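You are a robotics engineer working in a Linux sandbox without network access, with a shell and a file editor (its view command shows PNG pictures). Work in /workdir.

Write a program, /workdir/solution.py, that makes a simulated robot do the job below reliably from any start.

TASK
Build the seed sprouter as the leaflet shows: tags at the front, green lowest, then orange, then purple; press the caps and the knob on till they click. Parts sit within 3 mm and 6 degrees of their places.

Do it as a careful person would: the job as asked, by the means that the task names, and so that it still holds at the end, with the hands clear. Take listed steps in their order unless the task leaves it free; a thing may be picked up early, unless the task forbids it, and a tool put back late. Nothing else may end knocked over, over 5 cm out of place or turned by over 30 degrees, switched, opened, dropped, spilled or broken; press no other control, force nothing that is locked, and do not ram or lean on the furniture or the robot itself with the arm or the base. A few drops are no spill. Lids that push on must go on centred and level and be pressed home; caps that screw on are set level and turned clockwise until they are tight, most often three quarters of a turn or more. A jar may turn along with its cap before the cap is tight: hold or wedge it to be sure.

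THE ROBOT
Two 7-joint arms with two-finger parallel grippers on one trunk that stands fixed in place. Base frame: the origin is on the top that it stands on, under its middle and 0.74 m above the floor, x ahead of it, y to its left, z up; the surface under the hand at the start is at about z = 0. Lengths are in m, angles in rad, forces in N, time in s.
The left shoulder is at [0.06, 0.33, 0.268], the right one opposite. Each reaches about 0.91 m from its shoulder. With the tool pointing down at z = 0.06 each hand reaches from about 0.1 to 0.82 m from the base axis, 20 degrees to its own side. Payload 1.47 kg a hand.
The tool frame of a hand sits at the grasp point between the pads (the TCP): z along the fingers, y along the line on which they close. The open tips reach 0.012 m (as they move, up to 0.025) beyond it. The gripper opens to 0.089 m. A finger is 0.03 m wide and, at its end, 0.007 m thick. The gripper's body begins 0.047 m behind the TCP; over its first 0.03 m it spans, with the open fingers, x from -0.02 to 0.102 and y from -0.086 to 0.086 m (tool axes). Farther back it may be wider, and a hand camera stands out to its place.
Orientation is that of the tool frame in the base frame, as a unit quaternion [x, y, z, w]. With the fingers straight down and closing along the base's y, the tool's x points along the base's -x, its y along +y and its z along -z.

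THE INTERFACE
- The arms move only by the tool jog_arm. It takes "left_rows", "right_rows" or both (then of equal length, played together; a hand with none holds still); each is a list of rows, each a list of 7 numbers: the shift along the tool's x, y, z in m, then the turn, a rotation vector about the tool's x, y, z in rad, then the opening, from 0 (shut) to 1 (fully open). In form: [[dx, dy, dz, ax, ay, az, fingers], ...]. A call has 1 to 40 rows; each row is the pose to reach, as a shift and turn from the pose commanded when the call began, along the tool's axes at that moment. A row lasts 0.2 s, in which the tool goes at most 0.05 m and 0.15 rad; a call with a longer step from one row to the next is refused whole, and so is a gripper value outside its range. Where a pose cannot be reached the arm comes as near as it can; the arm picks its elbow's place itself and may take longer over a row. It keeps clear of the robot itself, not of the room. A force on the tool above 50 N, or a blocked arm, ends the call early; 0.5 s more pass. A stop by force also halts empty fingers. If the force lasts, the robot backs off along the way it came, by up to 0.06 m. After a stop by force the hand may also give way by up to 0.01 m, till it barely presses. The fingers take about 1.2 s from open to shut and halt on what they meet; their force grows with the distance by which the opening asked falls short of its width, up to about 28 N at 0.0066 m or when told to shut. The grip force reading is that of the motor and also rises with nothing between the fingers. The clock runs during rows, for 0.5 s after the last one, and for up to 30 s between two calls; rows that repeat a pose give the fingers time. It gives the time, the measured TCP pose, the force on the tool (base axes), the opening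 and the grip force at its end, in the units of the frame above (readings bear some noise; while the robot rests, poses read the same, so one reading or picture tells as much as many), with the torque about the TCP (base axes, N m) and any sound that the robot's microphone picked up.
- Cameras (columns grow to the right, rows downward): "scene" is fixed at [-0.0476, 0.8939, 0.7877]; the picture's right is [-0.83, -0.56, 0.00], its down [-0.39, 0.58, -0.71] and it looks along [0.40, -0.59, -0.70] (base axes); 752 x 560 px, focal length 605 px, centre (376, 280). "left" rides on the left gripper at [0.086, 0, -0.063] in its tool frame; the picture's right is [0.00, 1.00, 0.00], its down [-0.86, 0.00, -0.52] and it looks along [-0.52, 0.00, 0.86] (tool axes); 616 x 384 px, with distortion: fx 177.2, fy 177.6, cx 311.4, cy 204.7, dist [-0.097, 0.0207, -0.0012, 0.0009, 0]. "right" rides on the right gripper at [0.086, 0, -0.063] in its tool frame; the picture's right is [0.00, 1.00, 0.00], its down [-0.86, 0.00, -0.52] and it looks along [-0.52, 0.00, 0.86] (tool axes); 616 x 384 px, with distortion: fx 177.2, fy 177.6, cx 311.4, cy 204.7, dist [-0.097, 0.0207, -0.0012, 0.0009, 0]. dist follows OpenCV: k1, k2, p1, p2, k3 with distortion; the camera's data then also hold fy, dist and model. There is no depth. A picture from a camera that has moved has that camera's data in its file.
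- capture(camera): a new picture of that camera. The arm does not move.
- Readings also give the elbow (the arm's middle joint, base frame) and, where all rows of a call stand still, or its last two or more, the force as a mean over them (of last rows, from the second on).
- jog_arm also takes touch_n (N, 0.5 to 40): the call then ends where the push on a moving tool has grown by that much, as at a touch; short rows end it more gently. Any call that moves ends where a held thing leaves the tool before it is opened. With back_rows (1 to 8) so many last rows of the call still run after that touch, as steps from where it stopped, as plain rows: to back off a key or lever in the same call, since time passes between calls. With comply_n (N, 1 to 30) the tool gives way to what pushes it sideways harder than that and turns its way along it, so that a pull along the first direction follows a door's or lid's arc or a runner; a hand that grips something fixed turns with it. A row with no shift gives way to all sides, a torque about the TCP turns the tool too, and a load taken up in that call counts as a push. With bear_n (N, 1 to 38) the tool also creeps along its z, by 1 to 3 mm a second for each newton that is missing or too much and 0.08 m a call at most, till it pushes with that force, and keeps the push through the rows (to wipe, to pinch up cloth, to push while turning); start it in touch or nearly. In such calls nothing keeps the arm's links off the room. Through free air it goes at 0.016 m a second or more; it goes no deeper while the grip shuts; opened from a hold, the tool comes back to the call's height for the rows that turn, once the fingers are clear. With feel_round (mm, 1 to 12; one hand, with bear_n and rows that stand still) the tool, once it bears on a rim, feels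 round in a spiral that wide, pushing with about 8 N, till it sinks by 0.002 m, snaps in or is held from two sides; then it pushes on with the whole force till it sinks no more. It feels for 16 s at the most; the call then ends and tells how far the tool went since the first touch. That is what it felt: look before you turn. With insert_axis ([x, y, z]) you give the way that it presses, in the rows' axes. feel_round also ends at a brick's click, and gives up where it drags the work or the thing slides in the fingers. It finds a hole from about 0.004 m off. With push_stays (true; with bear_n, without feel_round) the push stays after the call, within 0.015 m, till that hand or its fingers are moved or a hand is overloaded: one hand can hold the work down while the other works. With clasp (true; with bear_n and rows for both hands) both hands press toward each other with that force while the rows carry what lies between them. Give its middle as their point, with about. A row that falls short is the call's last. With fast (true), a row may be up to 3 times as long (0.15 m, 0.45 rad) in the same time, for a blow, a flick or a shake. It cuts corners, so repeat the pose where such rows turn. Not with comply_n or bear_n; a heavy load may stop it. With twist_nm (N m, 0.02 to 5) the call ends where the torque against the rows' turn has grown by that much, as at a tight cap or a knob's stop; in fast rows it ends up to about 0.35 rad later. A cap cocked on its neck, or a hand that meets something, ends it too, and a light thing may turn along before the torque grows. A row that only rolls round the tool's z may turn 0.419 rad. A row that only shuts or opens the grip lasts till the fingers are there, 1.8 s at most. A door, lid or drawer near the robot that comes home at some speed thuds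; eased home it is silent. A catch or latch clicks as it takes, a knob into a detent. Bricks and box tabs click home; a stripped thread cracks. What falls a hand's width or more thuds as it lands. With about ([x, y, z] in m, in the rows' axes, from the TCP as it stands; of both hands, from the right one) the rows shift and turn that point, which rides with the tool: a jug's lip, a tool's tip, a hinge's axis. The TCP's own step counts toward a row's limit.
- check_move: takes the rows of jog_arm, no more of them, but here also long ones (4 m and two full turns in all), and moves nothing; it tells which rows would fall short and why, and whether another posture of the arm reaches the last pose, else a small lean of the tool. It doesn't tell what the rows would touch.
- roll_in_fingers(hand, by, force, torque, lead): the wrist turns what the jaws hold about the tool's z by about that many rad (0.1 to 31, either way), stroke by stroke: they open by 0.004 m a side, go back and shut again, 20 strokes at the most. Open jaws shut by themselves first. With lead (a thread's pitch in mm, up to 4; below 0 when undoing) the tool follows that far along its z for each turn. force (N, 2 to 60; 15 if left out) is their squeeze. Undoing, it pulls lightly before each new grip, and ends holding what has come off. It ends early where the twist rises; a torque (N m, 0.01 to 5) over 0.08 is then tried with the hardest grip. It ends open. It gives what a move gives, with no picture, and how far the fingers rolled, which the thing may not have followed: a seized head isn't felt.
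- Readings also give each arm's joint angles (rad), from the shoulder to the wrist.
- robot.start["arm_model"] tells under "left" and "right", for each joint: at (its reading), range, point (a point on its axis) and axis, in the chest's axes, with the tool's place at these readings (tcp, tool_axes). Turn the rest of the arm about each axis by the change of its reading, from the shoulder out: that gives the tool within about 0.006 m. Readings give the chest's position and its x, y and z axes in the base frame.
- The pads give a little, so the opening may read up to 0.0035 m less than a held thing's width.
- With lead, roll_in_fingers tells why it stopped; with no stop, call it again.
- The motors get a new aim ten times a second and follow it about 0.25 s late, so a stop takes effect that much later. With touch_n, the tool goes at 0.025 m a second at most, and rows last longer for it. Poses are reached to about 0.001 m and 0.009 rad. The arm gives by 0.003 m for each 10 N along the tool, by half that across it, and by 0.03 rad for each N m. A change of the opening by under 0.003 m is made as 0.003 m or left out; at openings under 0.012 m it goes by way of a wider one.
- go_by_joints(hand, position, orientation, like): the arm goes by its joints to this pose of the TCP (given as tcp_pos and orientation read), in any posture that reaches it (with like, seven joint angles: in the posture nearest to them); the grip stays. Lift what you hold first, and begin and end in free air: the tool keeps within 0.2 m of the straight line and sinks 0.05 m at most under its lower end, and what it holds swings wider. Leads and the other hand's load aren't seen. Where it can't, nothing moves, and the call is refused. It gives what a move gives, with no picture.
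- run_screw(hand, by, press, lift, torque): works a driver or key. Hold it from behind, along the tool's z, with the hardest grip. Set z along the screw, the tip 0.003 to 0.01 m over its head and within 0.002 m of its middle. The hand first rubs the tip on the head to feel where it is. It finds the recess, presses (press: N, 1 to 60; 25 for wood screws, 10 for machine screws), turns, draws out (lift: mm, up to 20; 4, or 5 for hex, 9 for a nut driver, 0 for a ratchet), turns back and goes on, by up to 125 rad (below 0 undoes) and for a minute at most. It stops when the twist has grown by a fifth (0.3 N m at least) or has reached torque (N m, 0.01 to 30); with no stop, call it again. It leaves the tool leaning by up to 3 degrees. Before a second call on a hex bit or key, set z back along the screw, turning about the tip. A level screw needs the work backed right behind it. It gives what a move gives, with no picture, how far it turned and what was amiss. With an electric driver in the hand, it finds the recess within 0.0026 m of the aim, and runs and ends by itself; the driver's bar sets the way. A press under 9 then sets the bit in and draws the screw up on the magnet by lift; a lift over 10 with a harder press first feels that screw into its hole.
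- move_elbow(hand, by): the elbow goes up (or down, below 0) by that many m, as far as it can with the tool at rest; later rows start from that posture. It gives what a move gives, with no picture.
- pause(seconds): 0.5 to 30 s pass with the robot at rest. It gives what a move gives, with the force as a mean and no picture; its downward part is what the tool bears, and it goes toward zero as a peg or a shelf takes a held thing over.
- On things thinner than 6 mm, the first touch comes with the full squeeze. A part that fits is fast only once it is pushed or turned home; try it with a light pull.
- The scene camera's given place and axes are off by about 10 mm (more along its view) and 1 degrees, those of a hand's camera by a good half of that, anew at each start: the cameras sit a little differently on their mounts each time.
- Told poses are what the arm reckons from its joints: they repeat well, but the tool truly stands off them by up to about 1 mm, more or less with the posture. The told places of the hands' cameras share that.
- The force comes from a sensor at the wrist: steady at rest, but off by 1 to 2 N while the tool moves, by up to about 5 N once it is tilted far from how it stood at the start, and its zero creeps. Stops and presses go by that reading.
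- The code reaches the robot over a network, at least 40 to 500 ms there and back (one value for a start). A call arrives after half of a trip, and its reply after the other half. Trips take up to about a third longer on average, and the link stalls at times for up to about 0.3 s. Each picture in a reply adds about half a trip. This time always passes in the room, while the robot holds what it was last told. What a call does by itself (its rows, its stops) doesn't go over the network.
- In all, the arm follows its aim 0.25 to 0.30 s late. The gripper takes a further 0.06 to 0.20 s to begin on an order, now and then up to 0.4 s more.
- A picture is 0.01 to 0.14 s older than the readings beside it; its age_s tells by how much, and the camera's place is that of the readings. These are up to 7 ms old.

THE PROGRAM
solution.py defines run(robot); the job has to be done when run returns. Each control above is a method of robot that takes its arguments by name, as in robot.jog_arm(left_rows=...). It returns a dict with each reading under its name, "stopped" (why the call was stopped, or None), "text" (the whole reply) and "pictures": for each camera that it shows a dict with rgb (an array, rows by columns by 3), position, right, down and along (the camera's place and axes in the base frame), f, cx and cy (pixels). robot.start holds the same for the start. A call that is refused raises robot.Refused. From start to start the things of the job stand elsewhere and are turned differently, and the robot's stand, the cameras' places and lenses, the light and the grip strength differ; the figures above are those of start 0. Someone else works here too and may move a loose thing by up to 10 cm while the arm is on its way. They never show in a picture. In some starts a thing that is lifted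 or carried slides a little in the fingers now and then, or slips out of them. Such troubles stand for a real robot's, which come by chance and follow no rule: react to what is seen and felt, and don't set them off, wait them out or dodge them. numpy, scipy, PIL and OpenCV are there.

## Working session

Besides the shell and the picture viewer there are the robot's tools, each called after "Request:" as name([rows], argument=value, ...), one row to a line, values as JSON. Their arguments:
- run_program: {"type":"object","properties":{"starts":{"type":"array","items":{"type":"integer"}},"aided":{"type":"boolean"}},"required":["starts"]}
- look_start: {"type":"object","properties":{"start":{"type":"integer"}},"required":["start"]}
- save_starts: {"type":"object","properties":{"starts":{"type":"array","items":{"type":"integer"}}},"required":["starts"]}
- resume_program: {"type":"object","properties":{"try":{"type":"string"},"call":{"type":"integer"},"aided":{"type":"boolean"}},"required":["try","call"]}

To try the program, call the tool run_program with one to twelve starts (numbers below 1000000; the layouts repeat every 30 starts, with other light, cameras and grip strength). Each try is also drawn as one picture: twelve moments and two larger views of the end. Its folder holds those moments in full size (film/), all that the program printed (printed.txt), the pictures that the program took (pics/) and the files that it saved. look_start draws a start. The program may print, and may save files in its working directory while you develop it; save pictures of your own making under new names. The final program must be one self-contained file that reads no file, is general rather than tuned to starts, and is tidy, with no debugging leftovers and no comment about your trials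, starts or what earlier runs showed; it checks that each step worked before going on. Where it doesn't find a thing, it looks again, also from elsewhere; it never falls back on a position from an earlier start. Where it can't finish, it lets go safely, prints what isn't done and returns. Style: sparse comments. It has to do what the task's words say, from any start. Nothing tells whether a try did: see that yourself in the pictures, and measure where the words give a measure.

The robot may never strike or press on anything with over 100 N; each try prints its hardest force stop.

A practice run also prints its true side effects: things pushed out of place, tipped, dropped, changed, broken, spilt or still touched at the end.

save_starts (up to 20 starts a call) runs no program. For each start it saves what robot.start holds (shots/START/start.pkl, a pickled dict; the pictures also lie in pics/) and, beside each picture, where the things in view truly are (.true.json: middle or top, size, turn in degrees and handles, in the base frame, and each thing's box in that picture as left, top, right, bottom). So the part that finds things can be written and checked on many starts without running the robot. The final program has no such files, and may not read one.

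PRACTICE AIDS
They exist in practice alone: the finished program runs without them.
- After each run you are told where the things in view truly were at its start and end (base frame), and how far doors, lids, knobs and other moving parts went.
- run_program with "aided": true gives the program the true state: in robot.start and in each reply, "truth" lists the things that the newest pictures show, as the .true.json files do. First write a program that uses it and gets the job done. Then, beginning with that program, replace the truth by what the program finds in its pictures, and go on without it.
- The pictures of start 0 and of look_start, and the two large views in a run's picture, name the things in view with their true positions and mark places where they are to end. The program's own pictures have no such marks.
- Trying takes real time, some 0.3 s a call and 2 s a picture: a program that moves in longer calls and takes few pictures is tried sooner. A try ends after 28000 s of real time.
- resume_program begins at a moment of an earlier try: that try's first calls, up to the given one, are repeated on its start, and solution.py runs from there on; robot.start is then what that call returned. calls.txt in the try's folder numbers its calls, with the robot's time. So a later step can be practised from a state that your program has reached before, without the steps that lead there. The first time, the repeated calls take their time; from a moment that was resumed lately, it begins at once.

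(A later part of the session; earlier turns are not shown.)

```bash
cd /workdir && ls && wc -l src/*.py && cat build.sh && cat sh.sh
```

```text
__pycache__
build.sh
cal0.py
cast.npy
dev_chk.py
dev_chk2.py
dev_fresh.py
dev_log.py
dev_only_survey.py
dev_resume.py
dev_state.py
dev_survey.py
e1.py
e10.py
e2.py
e3.py
e4.py
e5.py
e6.py
e7.py
e8.py
e9.py
ed.py
ends.py
ex_133.py
ex_51.py
ex_51b.py
ex_base.py
ex_drop.py
ex_go.py
ex_tray.py
fake.py
k1.txt
k2.txt
kin.py
kin2.py
lay.py
layouts.pkl
lg.sh
lg2.sh
meas.py
meas2.py
meas3.py
mklay.py
neigh.pkl
pics
pv.py
pw.py
resume.txt
rg.sh
runs
s.sh
sh.sh
shots
sm.py
solution.py
solution_033.py
solution_034.py
solution_039.py
solution_052.py
solution_056.py
solution_058.py
src
src_017
src_023
src_025
src_032
src_033
src_034
src_037
src_039
src_043
src_048
src_052
src_056
src_058
start0
t.py
t133.py
t133b.py
t133c.py
t140.py
t141.py
t156.py
t165.py
t170.py
t172.py
t175.py
t177.py
t177b.py
t179.py
t19.py
t204.py
t204b.py
t29.py
t9.py
tables.pkl
tacc.py
tagain.py
tagain2.py
taps.py
tb48.py
tbench.py
tcast.py
tchk.py
tchk2.py
tcrop.py
tex2.py
tex3.py
texam.py
tface.py
thand.py
thold.py
thold3.py
tlab.py
tleaf.py
tmouth.py
tmoved.py
tneigh.py
tneigh2.py
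toff.py
toff2.py
tout.py
tq.py
track.py
tstock.py
tstock2.py
ttab.py
ttop.py
ttop2.py
util.py
v
   80 src/00_geom.py
  161 src/10_models.py
  277 src/20_vision.py
  225 src/30_arm.py
  120 src/40_motion.py
  429 src/50_finding.py
  260 src/60_planning.py
  398 src/70_task.py
 1950 total
#!/bin/bash
cd /workdir
if [ $# = 0 ]; then cat src/*.py | grep -v "self.note(" > solution.py; else cat src/*.py "$@" > solution.py; fi
python3 -m py_compile solution.py
grep -v "rate\|looks\|overlook\|plan (\|FELL\|go_by\|short\|jog_arm\|refine\|EXAMINE\|stubborn False" runs/$1*/log.txt | cut -c1-${2:-130} | head -${3:-70}
```

```bash
cd /workdir && cat src/70_task.py
```

```text
FIRST_FLOOR = 0.039
STOREY = 0.035
IN_HAND = np.array([4 * MM, 0.5 * MM, 4 * MM, 0.005, 0.02, 0.005])
IN_PLANE = np.array([1, 0, 1, 0, 1, 0])
LOOSE = np.array([5 * MM, 5 * MM, 5 * MM, 0.05, 0.05, 0.05])
# How far above its seat, in mm, a part may stop and still have entered it.
ENTERED = {TRAY: 2.5, SIEVE: 2.5, CAP: 10, DIVIDER: 6, LID: 2.5, KNOB: 8, **dict.fromkeys(TAGS, 5)}


def steps():
    """Each part and its seat in the basin's frame, in the leaflet's order."""
    for level, tag in enumerate(TAGS):
        floor = FIRST_FLOOR + level * STOREY
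        yield TRAY, shift(z=floor)
        yield SIEVE, shift(z=floor + 0.004)
        yield CAP, shift(0.026, 0.026, floor + 0.005)
        yield tag, shift(0, -0.0782, floor + 0.012)
        yield DIVIDER, shift(z=floor + 0.010)
    yield LID, shift(z=floor + STOREY)
    yield KNOB, shift(z=floor + STOREY + 0.011)


def off_the_pads(arm):
    return arm.width < (GRIPS[arm.held.kind].width - 2) * MM


class Builder(Planner):
    def find_mouth(self, thing, shot):
        """Turn a round part end for end if the end that faces the camera belies its pose."""
        kind = thing.kind
        z = min((0, kind.height), key=lambda z: norm(apply(thing.pose, z * EZ) - shot.eye))
        rings = [apply(thing.pose, circles([r], z / MM)) for r in (1.5, 750 * kind.halves[0, 0])]
        centre, rim = sample(shot.image, shot.project(rings))[..., 0]
        self.note("mouth", centre.mean() / np.median(rim), z == 0, norm(thing.middle - shot.eye))
        dark = 0.57 if kind is CAP and abs(thing.pose[2, 2]) < 0.9 else 0.75
        if (centre.mean() < dark * np.median(rim)) != (z == 0):
            thing.pose = reversed_pose(kind, thing.pose)
        thing.checked = norm(thing.middle - shot.eye) < 0.2

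    def find_top(self, thing, shot):
        """Turn a lying plate so that its lettering or notch is where the picture has it."""
        kind = thing.kind
        thing.pose = min((thing.pose, reversed_pose(kind, thing.pose)), key=lambda T: np.mean(
            sample(shot.image, shot.project(apply(T, kind.blank)[None])) @ kind.bodies[0][1]))

    def look_into(self, thing):
        """Look at one end of a lying round part from low down."""
        arm = min(self.arms, key=lambda arm: arm.strain(thing.middle)
                  + 0.3 * sum(a is arm for a, _ in thing.failed))
        axis = np.arctan2(thing.pose[1, 2], thing.pose[0, 2])
        turns = [tool_down(0, 0, 0, axis + end) @ turn(-EY * tilt * DEG)
                 for tilt in (25, 12, 0) for end in (0, PI)]
        thing.checked = True
        self.find_mouth(thing, self.locate(arm, thing, turns, (38, 48, 28), 0.112))

    def inspect(self, arm, thing, tool):
        level = tool_down(0, 0, 0, yaw_of(tool))
        if on_edge(thing):
            sides = [level @ turn(EZ * a) for a in (-PI / 2, PI / 2)]
            shot = self.locate(arm, thing, sides, (25, 38), 0.17)
        else:
            shot = self.locate(arm, thing, [level, tool] if upright(thing.pose) else [level])
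        if thing.kind in TAGS and thing.pose[2, 2] < 0.85 or thing.kind is DIVIDER and thing.fallen:
            self.find_top(thing, shot)
        if thing.kind.front and not self.face(thing, [shot], self.rest([thing])):
            self.face(thing, [shot] + self.all_round(thing, thing.middle), self.rest([thing]))
        if thing.kind in ROUND and abs(thing.pose[2, 2]) > 0.9:
            self.find_mouth(thing, shot)
        self.mind_neighbours(shot, thing)

    def check_hold(self, arm, shot):
        """Correct the hold if the picture shows that a large part has slid in the fingers."""
        first, frame = arm.pose @ arm.first_hold, arm.pose @ shift(z=0.018)
        trials = [Thing(arm.held.kind, raised(first, -z * MM)) for z in (0, 5, 10, 15)]
        support = [adjust([[t]], [shot], [], (5, 3, 2), IN_HAND, frame)[0] for t in trials]
        best = np.argmax([s - 10 * abs(first - t.pose)[2, 3] for s, t in zip(support, trials)])
        slide = untwist(inv(frame) @ trials[best].pose @ inv(first) @ frame)
        self.note("hold", support[best], slide[[0, 2, 4]] / MM)
        plain = support[best] > 0.6
        if plain or (support[best] > 0.3 and arm.held.kind is TRAY and slide[2] > 2.5 * MM):
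            slip = twist(slide * IN_PLANE) if plain else shift(z=slide[2])
            arm.held.pose = frame @ slip @ inv(frame) @ first
            arm.hold = inv(arm.pose) @ arm.held.pose

    def close_on(self, arm, thing, width):
        arm.grip(0)
        least = most = width
        if thing.kind in ROUND and not upright(thing.pose):
            least, most = GRIPS[thing.kind].width * MM, width + 2 * MM
        if not max(least - 3.5 * MM, 1.5 * MM) < arm.width < most + 1.5 * MM:
            thing.fallen = True
            raise Trouble("the fingers missed the " + thing.kind.name)

    def take(self, thing, plan):
        arm, hold, tool = plan.arm, plan.hold, thing.pose @ inv(plan.hold)
        arm.opening = self.opening(arm, tool, thing.kind, plan.width)
        self.travel(arm, backed(tool, 0.045), [tool])
        shot = self.shoot(arm)
        self.mind_neighbours(shot, thing)
        if not self.refine(thing, shot):
            raise Trouble("the %s is not where it was" % thing.kind.name)
        ideal = thing.pose @ inv(hold)
        tool = self.eased(arm, thing, ideal) if thing.fallen and thing.kind in ROUND else ideal
        arm.move(backed(tool, 0.042))
        if arm.feel(tool, 6, 4 * MM)["stopped"] and gap(arm.pose, tool)[0] > 3 * MM:
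            raise Trouble("the fingers met something above the " + thing.kind.name)
        if thing.kind in PLATES and not on_edge(thing):
            arm.feel(backed(tool, -4 * MM), 2, 0.5 * MM)
        self.close_on(arm, thing, plan.width)
        arm.hold = arm.first_hold = twist(untwist(inv(arm.pose) @ ideal) * IN_PLANE) @ hold
        arm.held = thing.base = thing
        thing.guesses = [thing.pose]
        if self.escape(arm, tool) is not None:
            tool = self.escape(arm, tool) @ tool
        arm.move(raised(tool, 0.008), step=0.003)
        arm.move(backed(tool, 0.06), step=0.015)

    def drag(self, thing, plan):
        arm, tool = plan.arm, thing.pose @ inv(plan.hold)
        arm.grip(0)
        self.travel(arm, raised(tool, 0.03), [tool])
        arm.feel(raised(tool, -5 * MM), 2, MM)
        pressed = raised(arm.aim, -1.2 * MM)
        thing.astray, thing.drags = True, thing.drags + 1
        arm.move(pressed, shift(*(plan.goal - thing.pose)[:2, 3]) @ pressed, step=3 * MM)
        self.note("DRAGGED", arm.force, (pressed - tool)[2, 3] / MM)
        thing.pose = plan.goal
        arm.move(raised(arm.aim, 0.05), step=0.015)

    def let_go(self, arm):
        arm.held = None
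        arm.grip(min(arm.width + RELEASE, FULL_OPENING))
        arm.move(backed(arm.aim, 0.02), backed(arm.aim, 0.07), step=0.015)

    def shake_out(self, arm):
        """Free a part that has slid up between the fingers, where it may catch on a pad."""
        for _ in range(3):
            arm.move(raised(arm.aim, 0.03), step=0.015)
            room = self.clearance(arm, arm.q, self.obstacles(), opening=FULL_OPENING)
            if room > 0.022:
                break
        arm.held.astray, arm.held = True, None
        arm.grip(FULL_OPENING)
        swing = np.clip(room - 4 * MM, 0, 0.018)
        arm.jog([arm.aim @ shift(way * swing) for way in (1, -1) * 4 + (0,)], fast=True)

    def set_down(self, arm, goal):
        thing, tool = arm.held, goal @ inv(arm.hold)
        self.travel(arm, raised(tool, 0.045), [tool])
        arm.move(raised(tool, 0.025))
        arm.feel(raised(tool, -8 * MM), 5 if thing.kind is DIVIDER else 2, 1.5 * MM)
        self.note("down", (arm.pose - tool)[2, 3] / MM)
        if off_the_pads(arm):
            self.shake_out(arm)
            raise Trouble("the %s had slid off the pads" % thing.kind.name)
        thing.pose = y_down(thing.kind, goal)
        thing.astray = upright(reversed_pose(thing.kind, goal))
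        self.let_go(arm)

    def hand_over(self, arm, goal):
        """Hold a plate out by its edges, for the other hand to take by its faces."""
        thing, other, tool = arm.held, self.other(arm), goal @ inv(arm.hold)
        x, grip = -np.sign(inv(arm.hold)[0, 3]) * HANDOVER, GRIPS[thing.kind]
        other.opening = (grip.width + grip.slack) * MM
        z = thing.kind.height - grip.depth * MM
        catch = min((pinch(goal @ flat(x, 0, z, yaw), 0) for yaw in (0, PI)),
                    key=lambda T: self.effort(other, T, other.opening, self.obstacles()))
        self.travel(arm, backed(tool, 0.12))
        self.travel(other, backed(catch, 0.12))
        arm.move(tool, step=0.02)
        other.move(backed(catch, 0.03), step=0.02)
        other.feel(catch, 4, 3 * MM)
        self.close_on(other, thing, grip.width * MM)
        other.held = thing
        other.hold = other.first_hold = inv(catch) @ goal
        self.let_go(arm)
        other.move(backed(catch, 0.07), step=0.02)

    def line_up(self, arm, seat):
        """Hover over the seat until a picture confirms the hold and the sprouter's place."""
        basin = self.basin
        rise = max(t.pose[2, 3] + t.kind.height for t in self.group(basin)) + 0.02 - seat[2, 3]
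        located = False
        for _ in range(4):
            before = basin.pose @ seat @ inv(arm.hold)
            self.travel(arm, raised(before, rise), [before])
            if off_the_pads(arm):
                raise Trouble("the %s has shifted in the fingers" % arm.held.kind.name)
            shot = self.shoot(arm)
            if arm.held.kind in LARGE:
                self.check_hold(arm, shot)
            if not (self.refine(basin, shot) or located):
                located = self.locate(arm, basin, [before])
                continue
            tool = basin.pose @ seat @ inv(arm.hold)
            if np.dot(gap(before, tool), (1, 0.1)) < 5 * MM:
                arm.move(raised(tool, rise - 6 * MM))
                return tool
        raise Trouble("the %s cannot be lined up" % arm.held.kind.name)

    def lower(self, arm, tool, tries):
        """Let the part down; while it stands on a rim, try the likeliest spot not yet tried."""
        kind = arm.held.kind
        spots = np.stack(np.meshgrid(*[np.linspace(-4, 4, 41)] * 2), -1)
        along, across = (spots @ tool[:2, :2]).transpose(2, 0, 1)
        odds = (1 + (along / 2.4) ** 2 + (across / 1.8) ** 2) ** -2.5
        T, clear = tool, (8 if kind in LARGE else 13) * MM
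        for _ in range(tries):
            arm.feel(raised(T, -8 * MM), 8 if kind in ROUND else 3.5, 1.5 * MM)
            *tried, short = (arm.pose - tool)[:3, 3] / MM
            self.note("short", short, np.array(tried), (T - tool)[:2, 3] / MM)
            if short < -6:
                raise Trouble("the %s meets no seat" % kind.name)
            if short < ENTERED[kind] or arm.clicked:
                return True
            for spot in (tried, (T - tool)[:2, 3] / MM):
                odds *= 1 - 0.8 * np.exp(-(norm(spots - spot, axis=2) / 0.75) ** 4)
            T = shift(*spots.reshape(-1, 2)[cv2.blur(odds, (5, 5)).argmax()] * MM) @ tool
            arm.move(raised(arm.aim, clear), raised(T, short * MM + clear), step=0.008)
        return False

    def push_home(self, arm, thing):
        """Press on a part with the shut fingers; returns how far above its seat it then stands."""
        top = raised(thing.pose @ inv(arm.first_hold), GRIPS[thing.kind].depth * MM)
        arm.grip(0)
        arm.move(raised(top, 0.02))
        arm.feel(raised(top, -0.012), 4, 1.5 * MM)
        self.note("TAP", (arm.pose - top)[2, 3] / MM)
        if thing.kind in ROUND:
            arm.press(42, 4 * MM)
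        high = arm.pose[2, 3] - top[2, 3]
        arm.move(raised(arm.aim, 0.06), step=0.015)
        return high

    def seen_offset(self, arm, thing):
        """How far from its seat a picture shows a part, or None if it is not made out."""
        shot, seat = self.shoot(arm), inv(self.basin.pose) @ thing.pose
        self.refine(self.basin, shot)
        thing.pose = self.basin.pose @ seat
        trial = Thing(thing.kind, thing.pose)
        support = adjust([[trial]], [shot], self.rest([thing]), (5, 3, 2, 2), LOOSE)[0]
        self.note("confirm", support, untwist(inv(thing.pose) @ trial.pose) / MM)
        return gap(thing.pose, trial.pose)[0] if support > 0.6 else None

    def is_home(self, arm, thing, high):
        """Check a part that was let go that high over its seat: by ear, by eye, then by touch."""
        if thing.kind in ROUND and arm.clicked:
            return True
        offset = None if thing.kind in ROUND else self.seen_offset(arm, thing)
        if thing.kind is TRAY:
            # A push on its rim could upset the stack.
            return offset is None or offset < 6.5 * MM
        if offset is not None and offset < 3 * MM and abs(high) < 2 * MM:
            return True
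        return -5 * MM < self.push_home(arm, thing) < 2.5 * MM or arm.clicked

    def insert(self, arm, seat):
        thing, arm.clicked = arm.held, False
        for tries in (6, 14):
            tool, pose = self.line_up(arm, seat), self.basin.pose @ seat
            thing.guesses = [pose, raised(pose, 8 * MM)]
            if self.lower(arm, tool, tries):
                break
        else:
            raise Trouble("the %s does not go in" % thing.kind.name)
        if thing.kind in ROUND:
            arm.press(36, 3 * MM)
        high = (arm.pose @ arm.first_hold - pose)[2, 3]
        thing.pose, thing.astray = pose, True
        with suppress(Blocked):
            self.let_go(arm)
        if not self.is_home(arm, thing, high):
            raise Trouble("the %s did not go home" % thing.kind.name)
        if thing.kind in ROUND and not arm.clicked:
            print("The %s is pressed down, but no click was heard." % thing.kind.name)
        thing.base, thing.astray = self.basin, False
        self.things.sort(key=lambda t: t is thing)

    def transfer(self, thing, seat, aside):
        """Carry a thing one stage on its way to its seat."""
        if thing.astray:
            self.find_part(thing)
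        if thing.kind in ROUND and not (upright(thing.pose) or thing.checked or thing.failed):
            self.look_into(thing)
        plan, last = self.plan(thing, self.basin.pose @ seat, aside)
        self.note("plan", thing.kind.name, plan.arm.side, plan.cost, last, plan.goal[:3, 3])
        before, tool = thing.pose, thing.pose @ inv(plan.hold)
        thing.failed.append((plan.arm, tool))
        self.inspect(plan.arm, thing, tool)
        if thing.kind in ROUND and thing.pose[2, 2] * before[2, 2] > 0.9:
            thing.pose = thing.pose @ turn(EZ * yaw_of(inv(thing.pose) @ before))
        distance, angle = gap(before, thing.pose)
        self.note("seen", distance / MM, angle)
        if distance > 6 * MM or angle > 0.15:
            thing.failed.pop()
            return
        if not plan.width:
            return self.drag(thing, plan)
        self.take(thing, plan)
        if last:
            self.insert(plan.arm, inv(self.basin.pose) @ plan.goal)
        elif gap(plan.goal, MEETING)[0] < MM:
            self.hand_over(plan.arm, plan.goal)
        else:
            self.set_down(plan.arm, plan.goal)
        thing.failed, thing.setbacks = [], 0

    def unload(self, arm, seat):
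        """Set the held part down on a free spot."""
        thing, takes = arm.held, [Plan(0, arm, arm.hold, arm.width, None)]
        plan = self.detour(thing, takes, np.eye(4), alike(thing.kind, self.basin.pose @ seat))
        if plan.goal is None:
            plan = self.detour(thing, takes, lying(thing.kind), None)
        if plan.goal is None:
            raise Blocked("no place to set the %s down" % thing.kind.name)
        self.set_down(arm, plan.goal)

    def clear_hands(self, seat):
        """Put down what is still held, if need be right where it is, and draw back."""
        for arm in self.arms:
            if arm.held:
                with suppress(Trouble):
                    arm.move(raised(arm.aim, 0.04), step=0.01)
            elif norm(arm.force) > 8:
                with suppress(Trouble):
                    arm.move(backed(arm.aim, 0.1), step=0.015)
                    self.mind_neighbours(self.shoot(arm))
            if arm.held:
                with suppress(Trouble):
                    self.unload(arm, seat)
            if arm.held:
                arm.held.astray = True
                with suppress(Trouble):
                    arm.feel(raised(arm.aim, -arm.aim[2, 3]), 2, 3 * MM)
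            if arm.held or self.clearance(arm, arm.q, self.obstacles()) < 0.01:
                with suppress(Trouble):
                    self.let_go(arm)

    def attempt(self, thing, seat, aside=False):
        """Try a transfer, ending with empty hands; True once the thing is in its seat."""
        try:
            self.transfer(thing, seat, aside)
        except Lost:
            raise
        except Trouble as trouble:
            self.note("TROUBLE", trouble)
            print("Setback: %s." % trouble)
            thing.setbacks += 1
            thing.astray |= (thing.fallen or thing.kind in ROUND) and thing.setbacks % 3 == 2
        finally:
            self.clear_hands(seat)
        return thing.base is self.basin

    def lay_out(self):
        """Stand the caps up, and get them and the knob out of the growing sprouter's way."""
        grown, seats = [Thing(SPROUTER, self.basin.pose)], dict(steps())
        for thing in [t for t in self.things if t.kind in ROUND]:
            for _ in range(8):
                takes = self.takes(thing, thing.pose, grown, 12) if upright(thing.pose) else []
                handy = takes and takes[0].cost < 1.3
                if (handy or thing.setbacks > 2) and not thing.astray and thing.middle[2] < 0.013:
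                    break
                self.attempt(thing, seats[thing.kind], aside=True)

    def fetch(self, kind, seat):
        """Seat a part of that kind, by choice an upright one that hems in a fallen part."""
        loose = [t for t in self.things if t.kind is kind and t.base is not self.basin]
        fallen = Boxes([t for t in self.things if t.fallen and t.base is t and t not in loose])
        loose.sort(key=lambda t: (not upright(t.pose),
                                  fallen.distance(apply(t.pose, kind.points)).min() > 0.03,
                                  norm(t.middle - self.basin.middle)))
        if not any(self.attempt(thing, seat) for thing in (3 * loose)[:3] for _ in range(10)):
            raise Trouble("the %s could not be brought to its seat" % kind.name)

    def park(self):
        for arm in sorted(self.arms, key=lambda arm: -arm.pose[1, 3] * arm.outward):
            with suppress(Trouble):
                self.travel(arm, tool_down(0.38, 0.45 * arm.outward, 0.34, 0))

    def build(self):
        todo = list(steps())
        try:
            self.survey()
            self.lay_out()
            while todo:
                self.fetch(*todo[0])
                del todo[0]
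            print("The sprouter is built.")
        except Exception as trouble:
            self.note("STOPPED", trouble if isinstance(trouble, Trouble) else __import__("traceback").format_exc())
            print("Stopped: %s. Not done: %s." % (trouble, ", ".join(k.name for k, _ in todo)))
        self.park()


def run(robot):
    Builder(robot).build()
```

```bash
cd /workdir && cat src/60_planning.py
```

```text
def both_ways(*spots):
    return [(x, y, yaw + half) for x, y, yaw in spots for half in (0, 180)]


Grip = namedtuple("Grip", "width slack depth spots")
Plan = namedtuple("Plan", "cost arm hold width goal")
NO_PLAN = Plan(np.inf, None, None, None, None)
ALL_ROUND = [(0, 0, yaw) for yaw in range(0, 360, 30)]
GRIPS = {TRAY: Grip(3, 19, 22, both_ways((0, 56.3, 0), (56.5, 0, 90), (-56.5, 0, 90))),
         SIEVE: Grip(3, 19, 18, both_ways((0, 0, 90), (0, -24, 90), (0, 24, 90))),
         DIVIDER: Grip(3, 13, 13.5, [(20, 0, 0), (-20, 0, 180)]),
         LID: Grip(10, 18, 13, ALL_ROUND),
         KNOB: Grip(24, 14, 17, ALL_ROUND),
         CAP: Grip(14.6, 11, 14, ALL_ROUND),
         **{tag: Grip(3, 13, 14, both_ways((0, 0, 0))) for tag in TAGS}}
TILTS = np.radians([0, 20, -20, 35, -35, 42, -42, 52, -52])
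RELEASE = 7 * MM
HANDOVER = 28 * MM
MEETING = shift(0.36, 0, 0.22)
DEAD_END = 12


def upright(pose):
    return pose[2, 2] > 0.6


def on_edge(thing):
    return thing.kind in PLATES and abs(thing.pose[2, 2]) > 0.6


def leaning(pose):
    return pose[2, 2] < 0.9999


def toppling(kind):
    """A part on its head, tilted so that it falls over when it is let go."""
    T = turn(EX * 155 * DEG)
    return raised(T, -apply(T, kind.corners)[:, 2].min())


def pinch(frame, tilt):
    """Tool pose with the fingertips at a frame's origin; a tilted finger uses its lower corner."""
    return frame @ DOWN @ turn(EY * tilt) @ shift(6.6 * MM * np.sign(tilt), 0, -TIP)


def room_beside(hand, boxes):
    return (boxes.distance(hand[:, :3] + 5 * MM * EZ) - hand[:, 3]).min()


def off_centre(half):
    """Places for the fingers all along a side of that half length."""
    return np.linspace(-1, 1, 2 * int(half / 0.006) + 3) * (half + 2 * MM)


def standing_grasps(kind, pose, makeshift):
    """Tool poses that take a part, each with the width between the fingers and a price."""
    grip, spots = GRIPS[kind], GRIPS[kind].spots
    if makeshift:
        spots = [(*about_z(yaw * DEG)[:2, 0] * x / MM, yaw) for x in off_centre(kind.halves[0, 0])
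                 for yaw in range(0, 360, 15 if kind in ROUND else 180)]
    rises = (0, 5) if makeshift or leaning(pose) else (0,)
    for rise, tilt, (x, y, yaw) in product(rises, TILTS[:7 if kind in ROUND else 5], spots):
        z = kind.height - (grip.depth - rise - 7.3 * abs(np.sin(tilt))) * MM
        price = rise / 2 + 4 * abs(tilt) + (0.5 + 2 * abs(tilt)) * (kind is SIEVE and y != 0)
        price += makeshift * np.hypot(x, y) * MM / kind.radius
        yield pinch(pose @ flat(x * MM, y * MM, z, yaw * DEG), tilt), grip.width * MM, price


def lying_grasps(kind, pose, makeshift):
    half_width, half_depth, half_height = kind.halves[0]
    # This slanted grasp serves a part both lying and standing.
    frame = flat(0, 15 * MM - half_height, max(half_depth, 6.4 * MM), -PI / 2)
    slanted = inv(lying(kind)) @ pinch(frame, 58 * DEG)
    on_its_head = upright(reversed_pose(kind, pose))
    if 2 * half_width < FULL_OPENING:
        for T in alike(kind, reversed_pose(kind, pose)) if on_its_head else [pose]:
            yield T @ slanted, 2 * half_width, 0
    if on_its_head:
        for T, width, price in standing_grasps(kind, reversed_pose(kind, pose), makeshift):
            yield T, width, price + 3
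        return
    aside = HANDOVER if kind is DIVIDER else min(half_width + 1.7 * MM, 15 * MM)
    variants = [(tilt, 0) for tilt in TILTS] + [(0, aside), (0, -aside)]
    offsets = [(0, 0), (4 * MM, 0), (-4 * MM, 0)] + [(0, 0.17), (0, -0.17)] * (kind in ROUND)
    # Held across its corners, a round part can at least be lifted out of a tight spot.
    askew = [(0, skew * DEG) for skew in range(-40, 41, 10) if skew and kind in ROUND]
    ways = [*product(offsets, variants), *product(askew, [(0, 0), (0, 4 * MM), (0, -4 * MM)])]
    if makeshift:
        ways += product(offsets + askew, product(TILTS[:5], off_centre(half_width)))
    for ((y, skew), (tilt, x)), quarter in product(ways, range(4)):
        across, along = (half_width, half_height) if quarter % 2 else (half_height, half_width)
        width = 2 * (across * np.cos(skew) + along * abs(np.sin(skew)) - MM * bool(skew))
        z = max(half_depth - 5 * MM, 0.7 * MM) + 6.8 * MM * abs(np.sin(tilt))
        frame = pose @ inv(lying(kind)) @ flat(0, 0, z, quarter * PI / 2 + skew) @ shift(x, y)
        price = 2 * abs(tilt) + 200 * abs(y) + min(8 * abs(skew), 1.6)
        if kind in ROUND:
            price += 60 * abs(x) + 1 - quarter % 2
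        price += 40 * max(abs(x) - aside, 0)
        if width < FULL_OPENING:
            yield pinch(frame, tilt), width, price


class Planner(Finder):
    """Chooses the arm, the grasp and, where one grasp will not do, a place to set a part down."""

    def effort(self, arm, T, opening, boxes):
        """The price of working at a tool pose and of rising from it."""
        if T[2, 2] > -0.45:
            return np.inf
        found = []
        for P in (backed(T, rise) for rise in (0, 0.03, 0.06)):
            found.append(arm.posture(P))
            if not found[-1] or self.clearance(arm, found[-1][0], boxes, P, opening) < 0.3 * MM:
                return np.inf
        postures, costs = zip(*found)
        hand, links = arm.hand(T, FULL_OPENING), arm.forward(postures[0])[1][3:]
        room = (boxes.distance(links[:, :3]) - links[:, 3]).min()
        gaps = (ball_gap(hand, arm.column),
                ball_gap(np.vstack([hand, arm.balls(postures[-1])]), self.other(arm).stand))
        crowding = sum(max(0.1 - g, 0) + 20 * max(0.03 - g, 0) for g in gaps)
        crossing = max(-T[1, 3] * arm.outward, 0)
        return max(costs) + 8 * crowding + 1.5 * crossing + 50 * max(0.035 - room, 0)

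    def opening(self, arm, T, kind, width):
        return width + GRIPS[kind].slack * MM if self.escape(arm, T) is None else FULL_OPENING

    def takes(self, thing, pose, extra=(), enough=np.inf):
        """Ways to take the thing at pose, cheapest first."""
        boxes = self.obstacles(thing)
        points = apply(pose, thing.kind.points)
        touching = [t for t in self.things if Boxes([t]).distance(points).min() < 4 * MM]
        around = self.obstacles(*self.group(thing), *touching, extra=extra)
        grasps = standing_grasps if upright(pose) else lying_grasps
        makeshift, found = thing.stubborn and pose is thing.pose, []
        for (T, width, price), arm in product(grasps(thing.kind, pose, makeshift), self.arms):
            opening = self.opening(arm, T, thing.kind, width)
            hand = arm.hand(T, opening)
            room = (around.distance(hand[:, :3]) - hand[:, 3]).min()
            if room > (0 if makeshift else 4 * MM) and room_beside(arm.hand(T, width), boxes) > -MM:
                cost = price + 50 * max(0.02 - room, 0) + self.effort(arm, T, opening, boxes)
                cost += 400 * max(5 * MM - room_beside(hand, boxes), 0)
                cost += sum(0.3 + (gap(T, tried)[1] < 0.4) for a, tried in thing.failed if a is arm)
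                if cost < np.inf:
                    found.append(Plan(cost, arm, inv(T) @ pose, width, None))
            if len(found) >= enough:
                break
        return sorted(found, key=lambda plan: plan.cost)

    def eased(self, arm, thing, tool):
        """A grasp shifted a little, if that keeps the fingers off what stands beside the thing."""
        boxes = self.obstacles(thing)
        poses = [shift(*way) @ tool for way in dots(range(-3, 4), range(-3, 4), [0])]
        return max(poses, key=lambda T: min(room_beside(arm.hand(T, arm.opening), boxes), 3 * MM)
                   - 0.3 * gap(T, tool)[0])

    def direct(self, thing, takes, goals):
        boxes, best = self.obstacles(thing), NO_PLAN
        for take, goal in product(takes, goals):
            if take.cost < best.cost - 0.1:
                tool = goal @ inv(take.hold)
                cost = take.cost + self.effort(take.arm, tool, take.width + RELEASE, boxes)
                if cost < best.cost:
                    best = take._replace(cost=cost, goal=goal)
        return best

    def free_spots(self, thing):
        """Empty places on the table, those that are roomy and handy for both arms first."""
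        spots = dots(range(200, 701, 25), range(-600, 601, 25), [0])
        edge = np.array([self.on_table(spot) for spot in spots])
        reach = np.array([norm((spots - arm.shoulder)[:, :2], axis=1) for arm in self.arms])
        room = np.min([self.obstacles(thing).distance(spots), edge - 0.04], 0) - thing.kind.radius
        room = np.minimum(room, reach.min(0) - 0.21)
        merit = room.clip(max=0.08) - 0.1 * reach.max(0) - 0.2 * (reach.min(0) - 0.5).clip(0)
        chosen = []
        for k in np.argsort(-merit):
            if room[k] > 0.015 and all(norm(spots[k] - spot) > 0.07 for spot in chosen):
                chosen.append(spots[k])
        return chosen[:16]

    def detour(self, thing, takes, attitude, goals):
        """A plan to set the thing down in that attitude, where it can be taken on to goals.

        Without goals, it is to be stood up on the same spot afterwards.
        """
        best, grown = NO_PLAN, [Thing(SPROUTER, self.basin.pose)]
        for rank, spot in enumerate(self.free_spots(thing)):
            poses = [flat(*spot, k * PI / 6) @ attitude for k in range(12)]
            for pose in poses[:1] if thing.kind in ROUND and upright(attitude) else poses:
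                first = self.direct(thing, takes[:8], alike(thing.kind, pose))
                if first.cost < best.cost:
                    second = self.direct(thing, self.takes(thing, pose, grown, 12),
                                         goals or alike(thing.kind, shift(*spot)))
                    cost = first.cost + min(second.cost, DEAD_END)
                    best = first._replace(cost=cost) if cost < best.cost else best
            if takes and best.cost < takes[0].cost + 0.8 + 0.2 * rank:
                break
        return best

    def meeting(self, thing, takes):
        """A plan to hold a lying plate out by one end, its top toward the other hand."""
        plans = [self.direct(thing, [take],
                             alike(thing.kind, MEETING @ turn(EX * take.arm.outward * PI / 4)))
                 for take in takes if abs(take.hold[0, 3]) > 0.9 * HANDOVER]
        return min(plans, key=lambda plan: plan.cost, default=NO_PLAN)

    def dragging(self, thing):
        """A plan to slide a part over the table, under the fingertips, to where it can be taken."""
        boxes, points = self.obstacles(thing), apply(thing.pose, thing.kind.points)
        # What the part lies on might come along, so there it gets only a few short pulls.
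        carried = points[:, 2].min() > 3 * MM
        if carried and not (thing.stubborn and thing.drags < 3):
            return NO_PLAN
        top = thing.middle + thing.kind.halves[0, 1] * EZ
        least = min(boxes.distance(points).min(), 0) - MM
        ways = [about_z(k * PI / 6)[0] * length for k in range(12)
                for length in ([0.015] if carried else [0.025, 0.05])]
        ways.sort(key=lambda v: 0.3 * norm(v) - boxes.distance(points + v).clip(0, 0.04).mean())
        for way in ways:
            goal = shift(*way) @ thing.pose
            if (all(boxes.distance(points + way * k / 5).min() > least for k in range(6))
                    and self.on_table(top + way) > 0.02 and self.takes(thing, goal, enough=1)):
                break
        else:
            return NO_PLAN
        best = NO_PLAN
        for tilt, yaw, arm in product(TILTS, np.arange(12) * PI / 6, self.arms):
            corner = shift(*6.8 * MM * np.sign(tilt) * np.array([np.cos(tilt), 0, np.sin(tilt)]))
            T = pinch(flat(*top, yaw_of(thing.pose) + yaw) @ corner, tilt)
            cost = 4 * abs(tilt) + sum(self.effort(arm, P, 0, boxes) for P in (T, shift(*way) @ T))
            if cost < best.cost:
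                best = Plan(cost, arm, inv(T) @ thing.pose, 0, goal)
        return best

    def plan(self, thing, seat, aside=False):
        """The next transfer of a thing toward its seat, and whether it ends there."""
        kind, takes, goals = thing.kind, self.takes(thing, thing.pose), alike(thing.kind, seat)
        if upright(thing.pose):
            regrasp = aside or thing.stubborn or leaning(thing.pose)
            plan = NO_PLAN if regrasp else self.direct(thing, takes, goals)
            if plan.cost < np.inf:
                return plan, True
            plan = self.detour(thing, takes, np.eye(4), goals)
        else:
            if kind is DIVIDER:
                plan = self.meeting(thing, takes)
            else:
                slanted = [take for take in takes if take.hold[2, 2] < -0.8]
                plan = self.detour(thing, slanted, np.eye(4), goals)
            if plan.cost > 3:
                turned = self.detour(thing, takes, lying(kind), None)
                plan = turned if turned.cost < plan.cost - 1.5 else plan
            if plan.cost == np.inf and upright(reversed_pose(kind, thing.pose)):
                plan = self.detour(thing, takes, toppling(kind), None)
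            elif plan.cost == np.inf:
                plan = self.dragging(thing)
        if plan.cost == np.inf:
            raise Blocked("no way to take the " + kind.name)
        return plan, False
```

```bash
cd /workdir && grep -n "missed" runs/066_start256/log.txt | head -20; grep -n "" runs/066_start256/log.txt | grep -v "rate\|looks\|overlook" | sed -n '1,400p' | grep -A14 -B14 -m2 "missed the purple" | cut -c1-220
```

```text
64:#83 t1552 TROUBLE the fingers missed the purple tag
87:#111 t1635 TROUBLE the fingers missed the purple tag
97:#123 t1667 TROUBLE the fingers missed the purple tag
107:#135 t1703 TROUBLE the fingers missed the purple tag
129:#159 t1768 TROUBLE the fingers missed the purple tag
139:#170 t1801 TROUBLE the fingers missed the purple tag
148:#181 t1834 TROUBLE the fingers missed the purple tag
172:#207 t1908 TROUBLE the fingers missed the purple tag
189:#224 t1966 TROUBLE the fingers missed the purple tag
213:#251 t2054 TROUBLE the fingers missed the purple tag
48:#70 t1513 find_part [357. 176. 121.] tilt 90 err [-1. -0. -0.] true tilt 90 (4.7s)
49:#70 t1513 plan (3.7s)
50:#70 t1513 plan stubborn True hold [ -4.   -24.2   19.33] tilt 0.0 (3.7s)
51:#70 t1513 plan purple tag right 2.127 False [ 0.19 -0.07  0.  ]
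52:#72 t1525     go_by_joints left {} pos [328.9 598.6 339.9] F [-0.4, 0.7, -0.7] w 0.089 
53:#74 t1532     go_by_joints right {} pos [419.2 182.2 208.1] F [0.1, -0.6, -0.6] w 0.089 
55:#75 t1532 seen 26.696 3.114
56:#75 t1532 plan (3.6s)
57:#75 t1532 plan stubborn True hold [  4.   -24.2    6.67] tilt 0.0 (3.6s)
58:#75 t1532 plan purple tag right 2.243 False [ 0.19 -0.07  0.  ]
60:#77 t1537 seen 0.352 0.014
61:#79 t1539 refine purple tag 0.882 [-0.09  0.    0.  ]
62:#81 t1544     jog_arm right {'touch_n': 6} pos [364.  179.1 144.1] F [0.0, -0.3, -0.4] w 0.048 
63:#82 t1546     jog_arm right {'touch_n': 2} pos [364.1 179.3 142.1] F [0.1, -0.3, 0.6] w 0.048 stopped in row 8 (right hand): TOUCH
64:#83 t1552 TROUBLE the fingers missed the purple tag
65:#85 t1555 FELL [370.65 175.59 120.5 ]
69:#90 t1571     go_by_joints left {} pos [341.7 178.7 217.8] F [-0.2, 0.7, -1.1] w 0.089 
70:#97 t1584     go_by_joints left {} pos [364.8 190.1 217. ] F [-0.3, 0.3, -1.1] w 0.089 
72:#98 t1584 EXAMINE 4 0.829
73:#98 t1584 find_part [358. 175. 121.] tilt 90 err [-0.  1. -0.] true tilt 90 (5.0s)
74:#98 t1584 plan (4.1s)
75:#98 t1584 plan stubborn False hold [ -4.  -24.2  28. ] tilt 0.0 (4.1s)
76:#98 t1584 plan purple tag right 2.81 False [ 0.19 -0.07  0.  ]
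78:#101 t1601 seen 27.354 3.134
79:#101 t1601 plan (4.1s)
80:#101 t1601 plan stubborn False hold [  4.  -24.2  -2. ] tilt 0.0 (4.1s)
81:#101 t1601 plan purple tag left 2.932 False [ 0.19 -0.07  0.  ]
83:#105 t1621 seen 2.618 0.001
84:#107 t1623 refine purple tag 0.905 [-0.12  0.   -0.  ]
85:#109 t1627     jog_arm left {'touch_n': 6} pos [371.3 178.2 144. ] F [-0.9, 0.2, -0.9] w 0.047 
86:#110 t1630     jog_arm left {'touch_n': 2} pos [371.7 178.  142.2] F [-0.7, 0.2, -0.4] w 0.047 stopped in row 8 (left hand): TOUCH
87:#111 t1635 TROUBLE the fingers missed the purple tag
88:#113 t1639 plan (4.3s)
89:#113 t1639 plan stubborn True hold [  4.   -24.2    6.67] tilt 0.0 (4.3s)
90:#113 t1639 plan purple tag right 2.927 False [ 0.19 -0.07  0.  ]
91:#115 t1648     go_by_joints left {} pos [404.6 491.1 339.6] F [-0.4, -0.2, -0.8] w 0.044 
93:#117 t1653 seen 3.555 0.004
94:#119 t1654 refine purple tag 0.87 [-0.1  0.   0. ]
95:#121 t1659     jog_arm right {'touch_n': 6} pos [366.9 179.2 144.7] F [0.0, -0.4, -0.2] w 0.047 
96:#122 t1662     jog_arm right {'touch_n': 2} pos [366.9 179.7 142.2] F [0.0, -0.4, 0.4] w 0.048 stopped in row 9 (right hand): TOUCH
97:#123 t1667 TROUBLE the fingers missed the purple tag
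98:#125 t1670 plan (6.0s)
99:#125 t1670 plan stubborn False hold [  4.  -24.2  -2. ] tilt 0.0 (6.0s)
100:#125 t1670 plan purple tag left 4.241 False [ 0.19 -0.07  0.  ]
101:#128 t1688     go_by_joints left {} pos [298.1 171.8 207.4] F [-0.3, -0.1, -1.1] w 0.089 
103:#129 t1688 seen 1.746 0.006
```

```bash
cd /workdir && cat src/30_arm.py
```

```text
UPPER_ARM = np.array([0.0525, 0, 0.293])
FOREARM = np.array([-0.0775, 0, 0.3425])
WRIST_TO_TCP = np.array([-0.076, 0, 0.2468])
HALF_TURN = np.diag([-1.0, -1.0, 1.0])
LOWEST = np.array([-2.6, -1.9, -1.6, 0.55, -1.9, 0.12, -2.95])
HIGHEST = np.array([2.6, 1.9, 1.6, 3.05, 1.9, 2.6, 2.95])
DOWN = turn(EX * PI)
TIP = 0.025
COLUMN = 0.062
FULL_OPENING = 0.0888
POLE = Thing(Kind("pole", [box(-150, 52, -52, 52, 0, 70), box(-150, 72, -32, 32, 60, 103),
                           box(-150, 20, -30, 30, 103, 900)]), np.eye(4))


class Trouble(Exception):
    """A step did not go as planned."""


class Blocked(Trouble):
    """An arm cannot get to where it should."""


class Lost(Trouble):
    """A thing cannot be found."""


def about_z(a):
    c, s, o = np.cos(a), np.sin(a), np.zeros_like(a)
    return np.stack([c, -s, o, s, c, o, o, o, o + 1], -1).reshape(np.shape(a) + (3, 3))


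def about_y(a):
    c, s, o = np.cos(a), np.sin(a), np.zeros_like(a)
    return np.stack([c, o, s, o, o + 1, o, -s, o, c], -1).reshape(np.shape(a) + (3, 3))


@lru_cache(64)
def hand_balls(opening):
    """Spheres (x, y, z, radius) that fill the gripper, in the tool frame."""
    w = opening / MM / 2
    half = [(x, w + 3.5, z, 3.5) for x in (-11.5, -4, 4, 11.5) for z in (21.5, 15, 9)]
    half += [(x, w + 6, z, 6) for x in (-9, 0, 9) for z in (3, -5, -13)]
    half += [(x, w + 9, -22, 10) for x in (-8, 8)]
    half += [(0, 22 + w, -38, 16), (0, 40 + 0.65 * w, -56, 18)]
    half += [(x, 26, z, 25) for x in (-15, 15) for z in (-74, -110, -145)]
    half += [(-48, 14, z, 16) for z in (-110, -132)]
    balls = half + [(x, -y, z, r) for x, y, z, r in half] + [(60, 0, -98, 12), (88, 0, -72, 20)]
    return np.array(balls) * MM


def moved(T, balls):
    return np.c_[apply(T, balls[:, :3]), balls[:, 3]]


def ball_gap(A, B):
    return (norm(A[:, None, :3] - B[None, :, :3], axis=2) - A[:, None, 3] - B[None, :, 3]).min()


def path(stops, step, swing=0.13):
    """Poses from the first stop through the others, at most that far apart."""
    poses = []
    for A, B in zip(stops, stops[1:]):
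        v = untwist(inv(A) @ B)
        n = int(max(norm(v[:3]) / step, norm(v[3:]) / swing)) + 1
        poses += [A @ twist(v * k / n) for k in range(1, n + 1)]
    return poses


def backed(T, distance):
    """A tool pose drawn back as nearly upward as its finger gap and the pole's clamp allow."""
    under_clamp = (abs(apply(T, TIP * EZ)) < (0.1, 0.06, 0.1)).all()
    up = -T[:3, 2] if under_clamp else EZ - T[:3, 1] * T[2, 1]
    return shift(*up * distance / norm(up)) @ T


class Arm:
    def __init__(self, robot, side):
        self.robot, self.side = robot, side
        model = robot.start["arm_model"][side]
        self.shoulder = np.add(robot.start["chest position"], model["point"][0])
        self.outward = np.sign(self.shoulder[1])
        self.signs = np.where(np.arange(7) % 2, 1, np.sign(model["axis"][0][2]))
        self.column = np.array([[*self.shoulder[:2], z, COLUMN] for z in np.arange(0, 0.3, 0.04)])
        self.stand = np.vstack([self.column, [*self.shoulder, 0.115]])
        self.gains = white_balance(robot.start["pictures"][side]["rgb"])
        self.mount, self.clicked = np.zeros(6), False
        self.held = self.hold = self.first_hold = None
        self.read(robot.start)
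        self.aim, self.opening = self.pose, self.width

    def read(self, reply):
        self.q = np.array(reply[self.side + "_joint angles"])
        self.pose = self.forward(self.q)[0]
        self.pose[:3, 3] = reply[self.side + "_tcp_pos"]
        self.width = reply[self.side + "_gripper_width"]
        self.force = np.array(reply[self.side + "_wrist_force"])
        if self.held:
            self.held.pose = self.pose @ self.hold

    def forward(self, q):
        """The tool pose, and spheres around the links from the shoulder out."""
        q = q * self.signs
        upper = about_z(q[0]) @ about_y(q[1]) @ about_z(q[2])
        fore = upper @ about_y(q[3])
        hand = fore @ about_z(q[4]) @ about_y(q[5])
        elbow = self.shoulder + upper @ UPPER_ARM
        wrist = elbow + fore @ FOREARM
        T = shift(*(wrist + hand @ WRIST_TO_TCP))
        T[:3, :3] = hand @ about_z(q[6]) @ HALF_TURN
        balls = [[*(self.shoulder + upper[:, 2] * z), 0.085] for z in (0, 0.1, 0.2)]
        balls += [[*elbow, 0.115], [*(wrist - fore[:, 2] * 0.27), 0.09]]
        balls += [[*(wrist - fore[:, 2] * z), 0.075] for z in (0.18, 0.09, 0)]
        balls += [[*(T[:3, 3] - T[:3, 2] * z), 0.055] for z in (0.26, 0.19)]
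        return T, np.array(balls)

    def posture(self, T):
        """The most relaxed joint angles for a tool pose and their cost, or None."""
        q7 = np.linspace(LOWEST[6], HIGHEST[6], 237)
        hand = T[:3, :3] @ HALF_TURN @ about_z(-q7)
        v = (self.shoulder - T[:3, 3]) @ hand + WRIST_TO_TCP
        a, b = norm(UPPER_ARM), norm(FOREARM)
        straight = np.arctan2(*UPPER_ARM[::2]) - np.arctan2(*FOREARM[::2])
        found = []
        with np.errstate(invalid="ignore"):
            q4 = straight + np.arccos(((v * v).sum(1) - a * a - b * b) / (2 * a * b))
            u = -FOREARM - about_y(-q4) @ UPPER_ARM
            bend = np.arccos(u[:, 2] / np.hypot(v[:, 0], v[:, 2]))
            for way in (1, -1):
                q6 = wrap(np.arctan2(-v[:, 0], v[:, 2]) + way * bend)
                w = np.einsum("nij,nj->ni", about_y(q6), v)
                q5 = wrap(np.arctan2(0, u[:, 0]) - np.arctan2(w[:, 1], w[:, 0]))
                R = hand @ about_y(-q6) @ about_z(-q5) @ about_y(-q4)
                for s in (1, -1):
                    found.append(np.c_[np.arctan2(s * R[:, 1, 2], s * R[:, 0, 2]),
                                       s * np.arccos(R[:, 2, 2]),
                                       np.arctan2(s * R[:, 2, 1], -s * R[:, 2, 0]), q4, q5, q6, q7])
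        Q = np.vstack(found)
        # With the upper arm upright, joints 1 and 3 share an axis.
        share = Q[:, 2] * (abs(Q[:, 1]) < 0.06)
        Q[:, 0], Q[:, 2] = wrap(Q[:, 0] + share), Q[:, 2] - share
        Q[:, 1] *= np.cos(share)
        Q = Q[((Q >= LOWEST) & (Q <= HIGHEST)).all(1)]
        if not len(Q):
            return None
        cost = (0.5 * Q[:, 2] ** 2 + 8 * (np.sin(Q[:, 1]) * np.sin(Q[:, 2])) ** 2
                + 0.15 * Q[:, 4] ** 2 + 2 * np.maximum(abs(Q[:, 6]) - 2.2, 0) ** 2
                + 3 * np.maximum(1.1 - Q[:, 3], 0) ** 2 + 10 * np.maximum(Q[:, 3] - 2.8, 0) ** 2
                + 8 * np.maximum(0.45 - Q[:, 5], 0) ** 2)
        return Q[cost.argmin()] * self.signs, cost.min()

    def strain(self, point):
        """How far a point lies from the distance at which the arm works best."""
        return abs(norm(self.shoulder - point) - 0.48)

    @property
    def load(self):
        return apply(self.hold, self.held.kind.points) if self.held else None

    def hand(self, T, opening=None):
        return moved(T, hand_balls(max(self.width, self.opening) if opening is None else opening))

    def balls(self, q):
        T, links = self.forward(q)
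        return np.vstack([links, self.hand(T)])

    def jog(self, poses, **options):
        """Play tool poses as rows, keeping track of the pose that is commanded."""
        for first in range(0, len(poses), 40):
            part = poses[first:first + 40]
            fingers = min(self.opening / FULL_OPENING, 1.0)
            rows = [untwist(inv(self.aim) @ T).tolist() + [float(fingers)] for T in part]
            try:
                reply = self.robot.jog_arm(**{self.side + "_rows": rows}, **options)
            except self.robot.Refused as refusal:
                raise Blocked("the %s arm fell behind" % self.side) from refusal
            self.read(reply)
            self.clicked |= any(row.startswith("heard") and ("snap" in row or "click" in row)
                                for row in reply["text"].splitlines())
            if reply["stopped"]:
                way = path([self.aim, *part], 0.3 * MM, 0.01)
                self.aim = min(way, key=lambda T: np.dot(gap(T, self.pose), (1, 0.1)))
            else:
                self.aim = part[-1]
            error = untwist(inv(self.aim) @ self.pose)
            if norm(self.force) < 3 and not reply["stopped"]:
                astray = norm(error[:3]) > 1.5 * MM or norm(error[3:]) > 0.015
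                self.aim = self.aim @ twist(error * (1 if astray else 0.2))
            if self.held and self.width < 1.2 * MM:
                thing, self.held = self.held, None
                thing.astray = True
                raise Trouble("the %s left the fingers" % thing.kind.name)
            if reply["stopped"]:
                break
        return reply

    def follow(self, poses):
        reply = self.jog(poses)
        distance, angle = gap(self.pose, poses[-1])
        if reply["stopped"] or distance > 6 * MM or angle > 0.04:
            self.aim = self.pose
            raise Blocked("the %s arm did not arrive (%s)" % (self.side, reply["stopped"]))

    def move(self, *stops, step=0.04):
        self.follow(path([self.aim, *stops], step))

    def feel(self, T, force, step=2 * MM):
        """Go slowly toward T until the push has grown by force."""
        return self.jog(path([self.aim, T], step), touch_n=force)

    def press(self, limit, travel):
        """Push down a little harder each time until something clicks, then ease off."""
        lowest, zero = self.aim[2, 3] - travel, self.force[2]
        for _ in range(20):
            if self.clicked or self.force[2] - zero > limit or self.pose[2, 3] < lowest:
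                break
            if self.jog([raised(self.aim, -1.5 * MM)] * 2)["stopped"]:
                break
            self.note("press", self.force, (self.pose[2, 3] - lowest) / MM)
        self.jog([raised(self.aim, self.pose[2, 3] - self.aim[2, 3])])

    def grip(self, opening):
        self.opening = opening
        return self.jog([self.aim])
```

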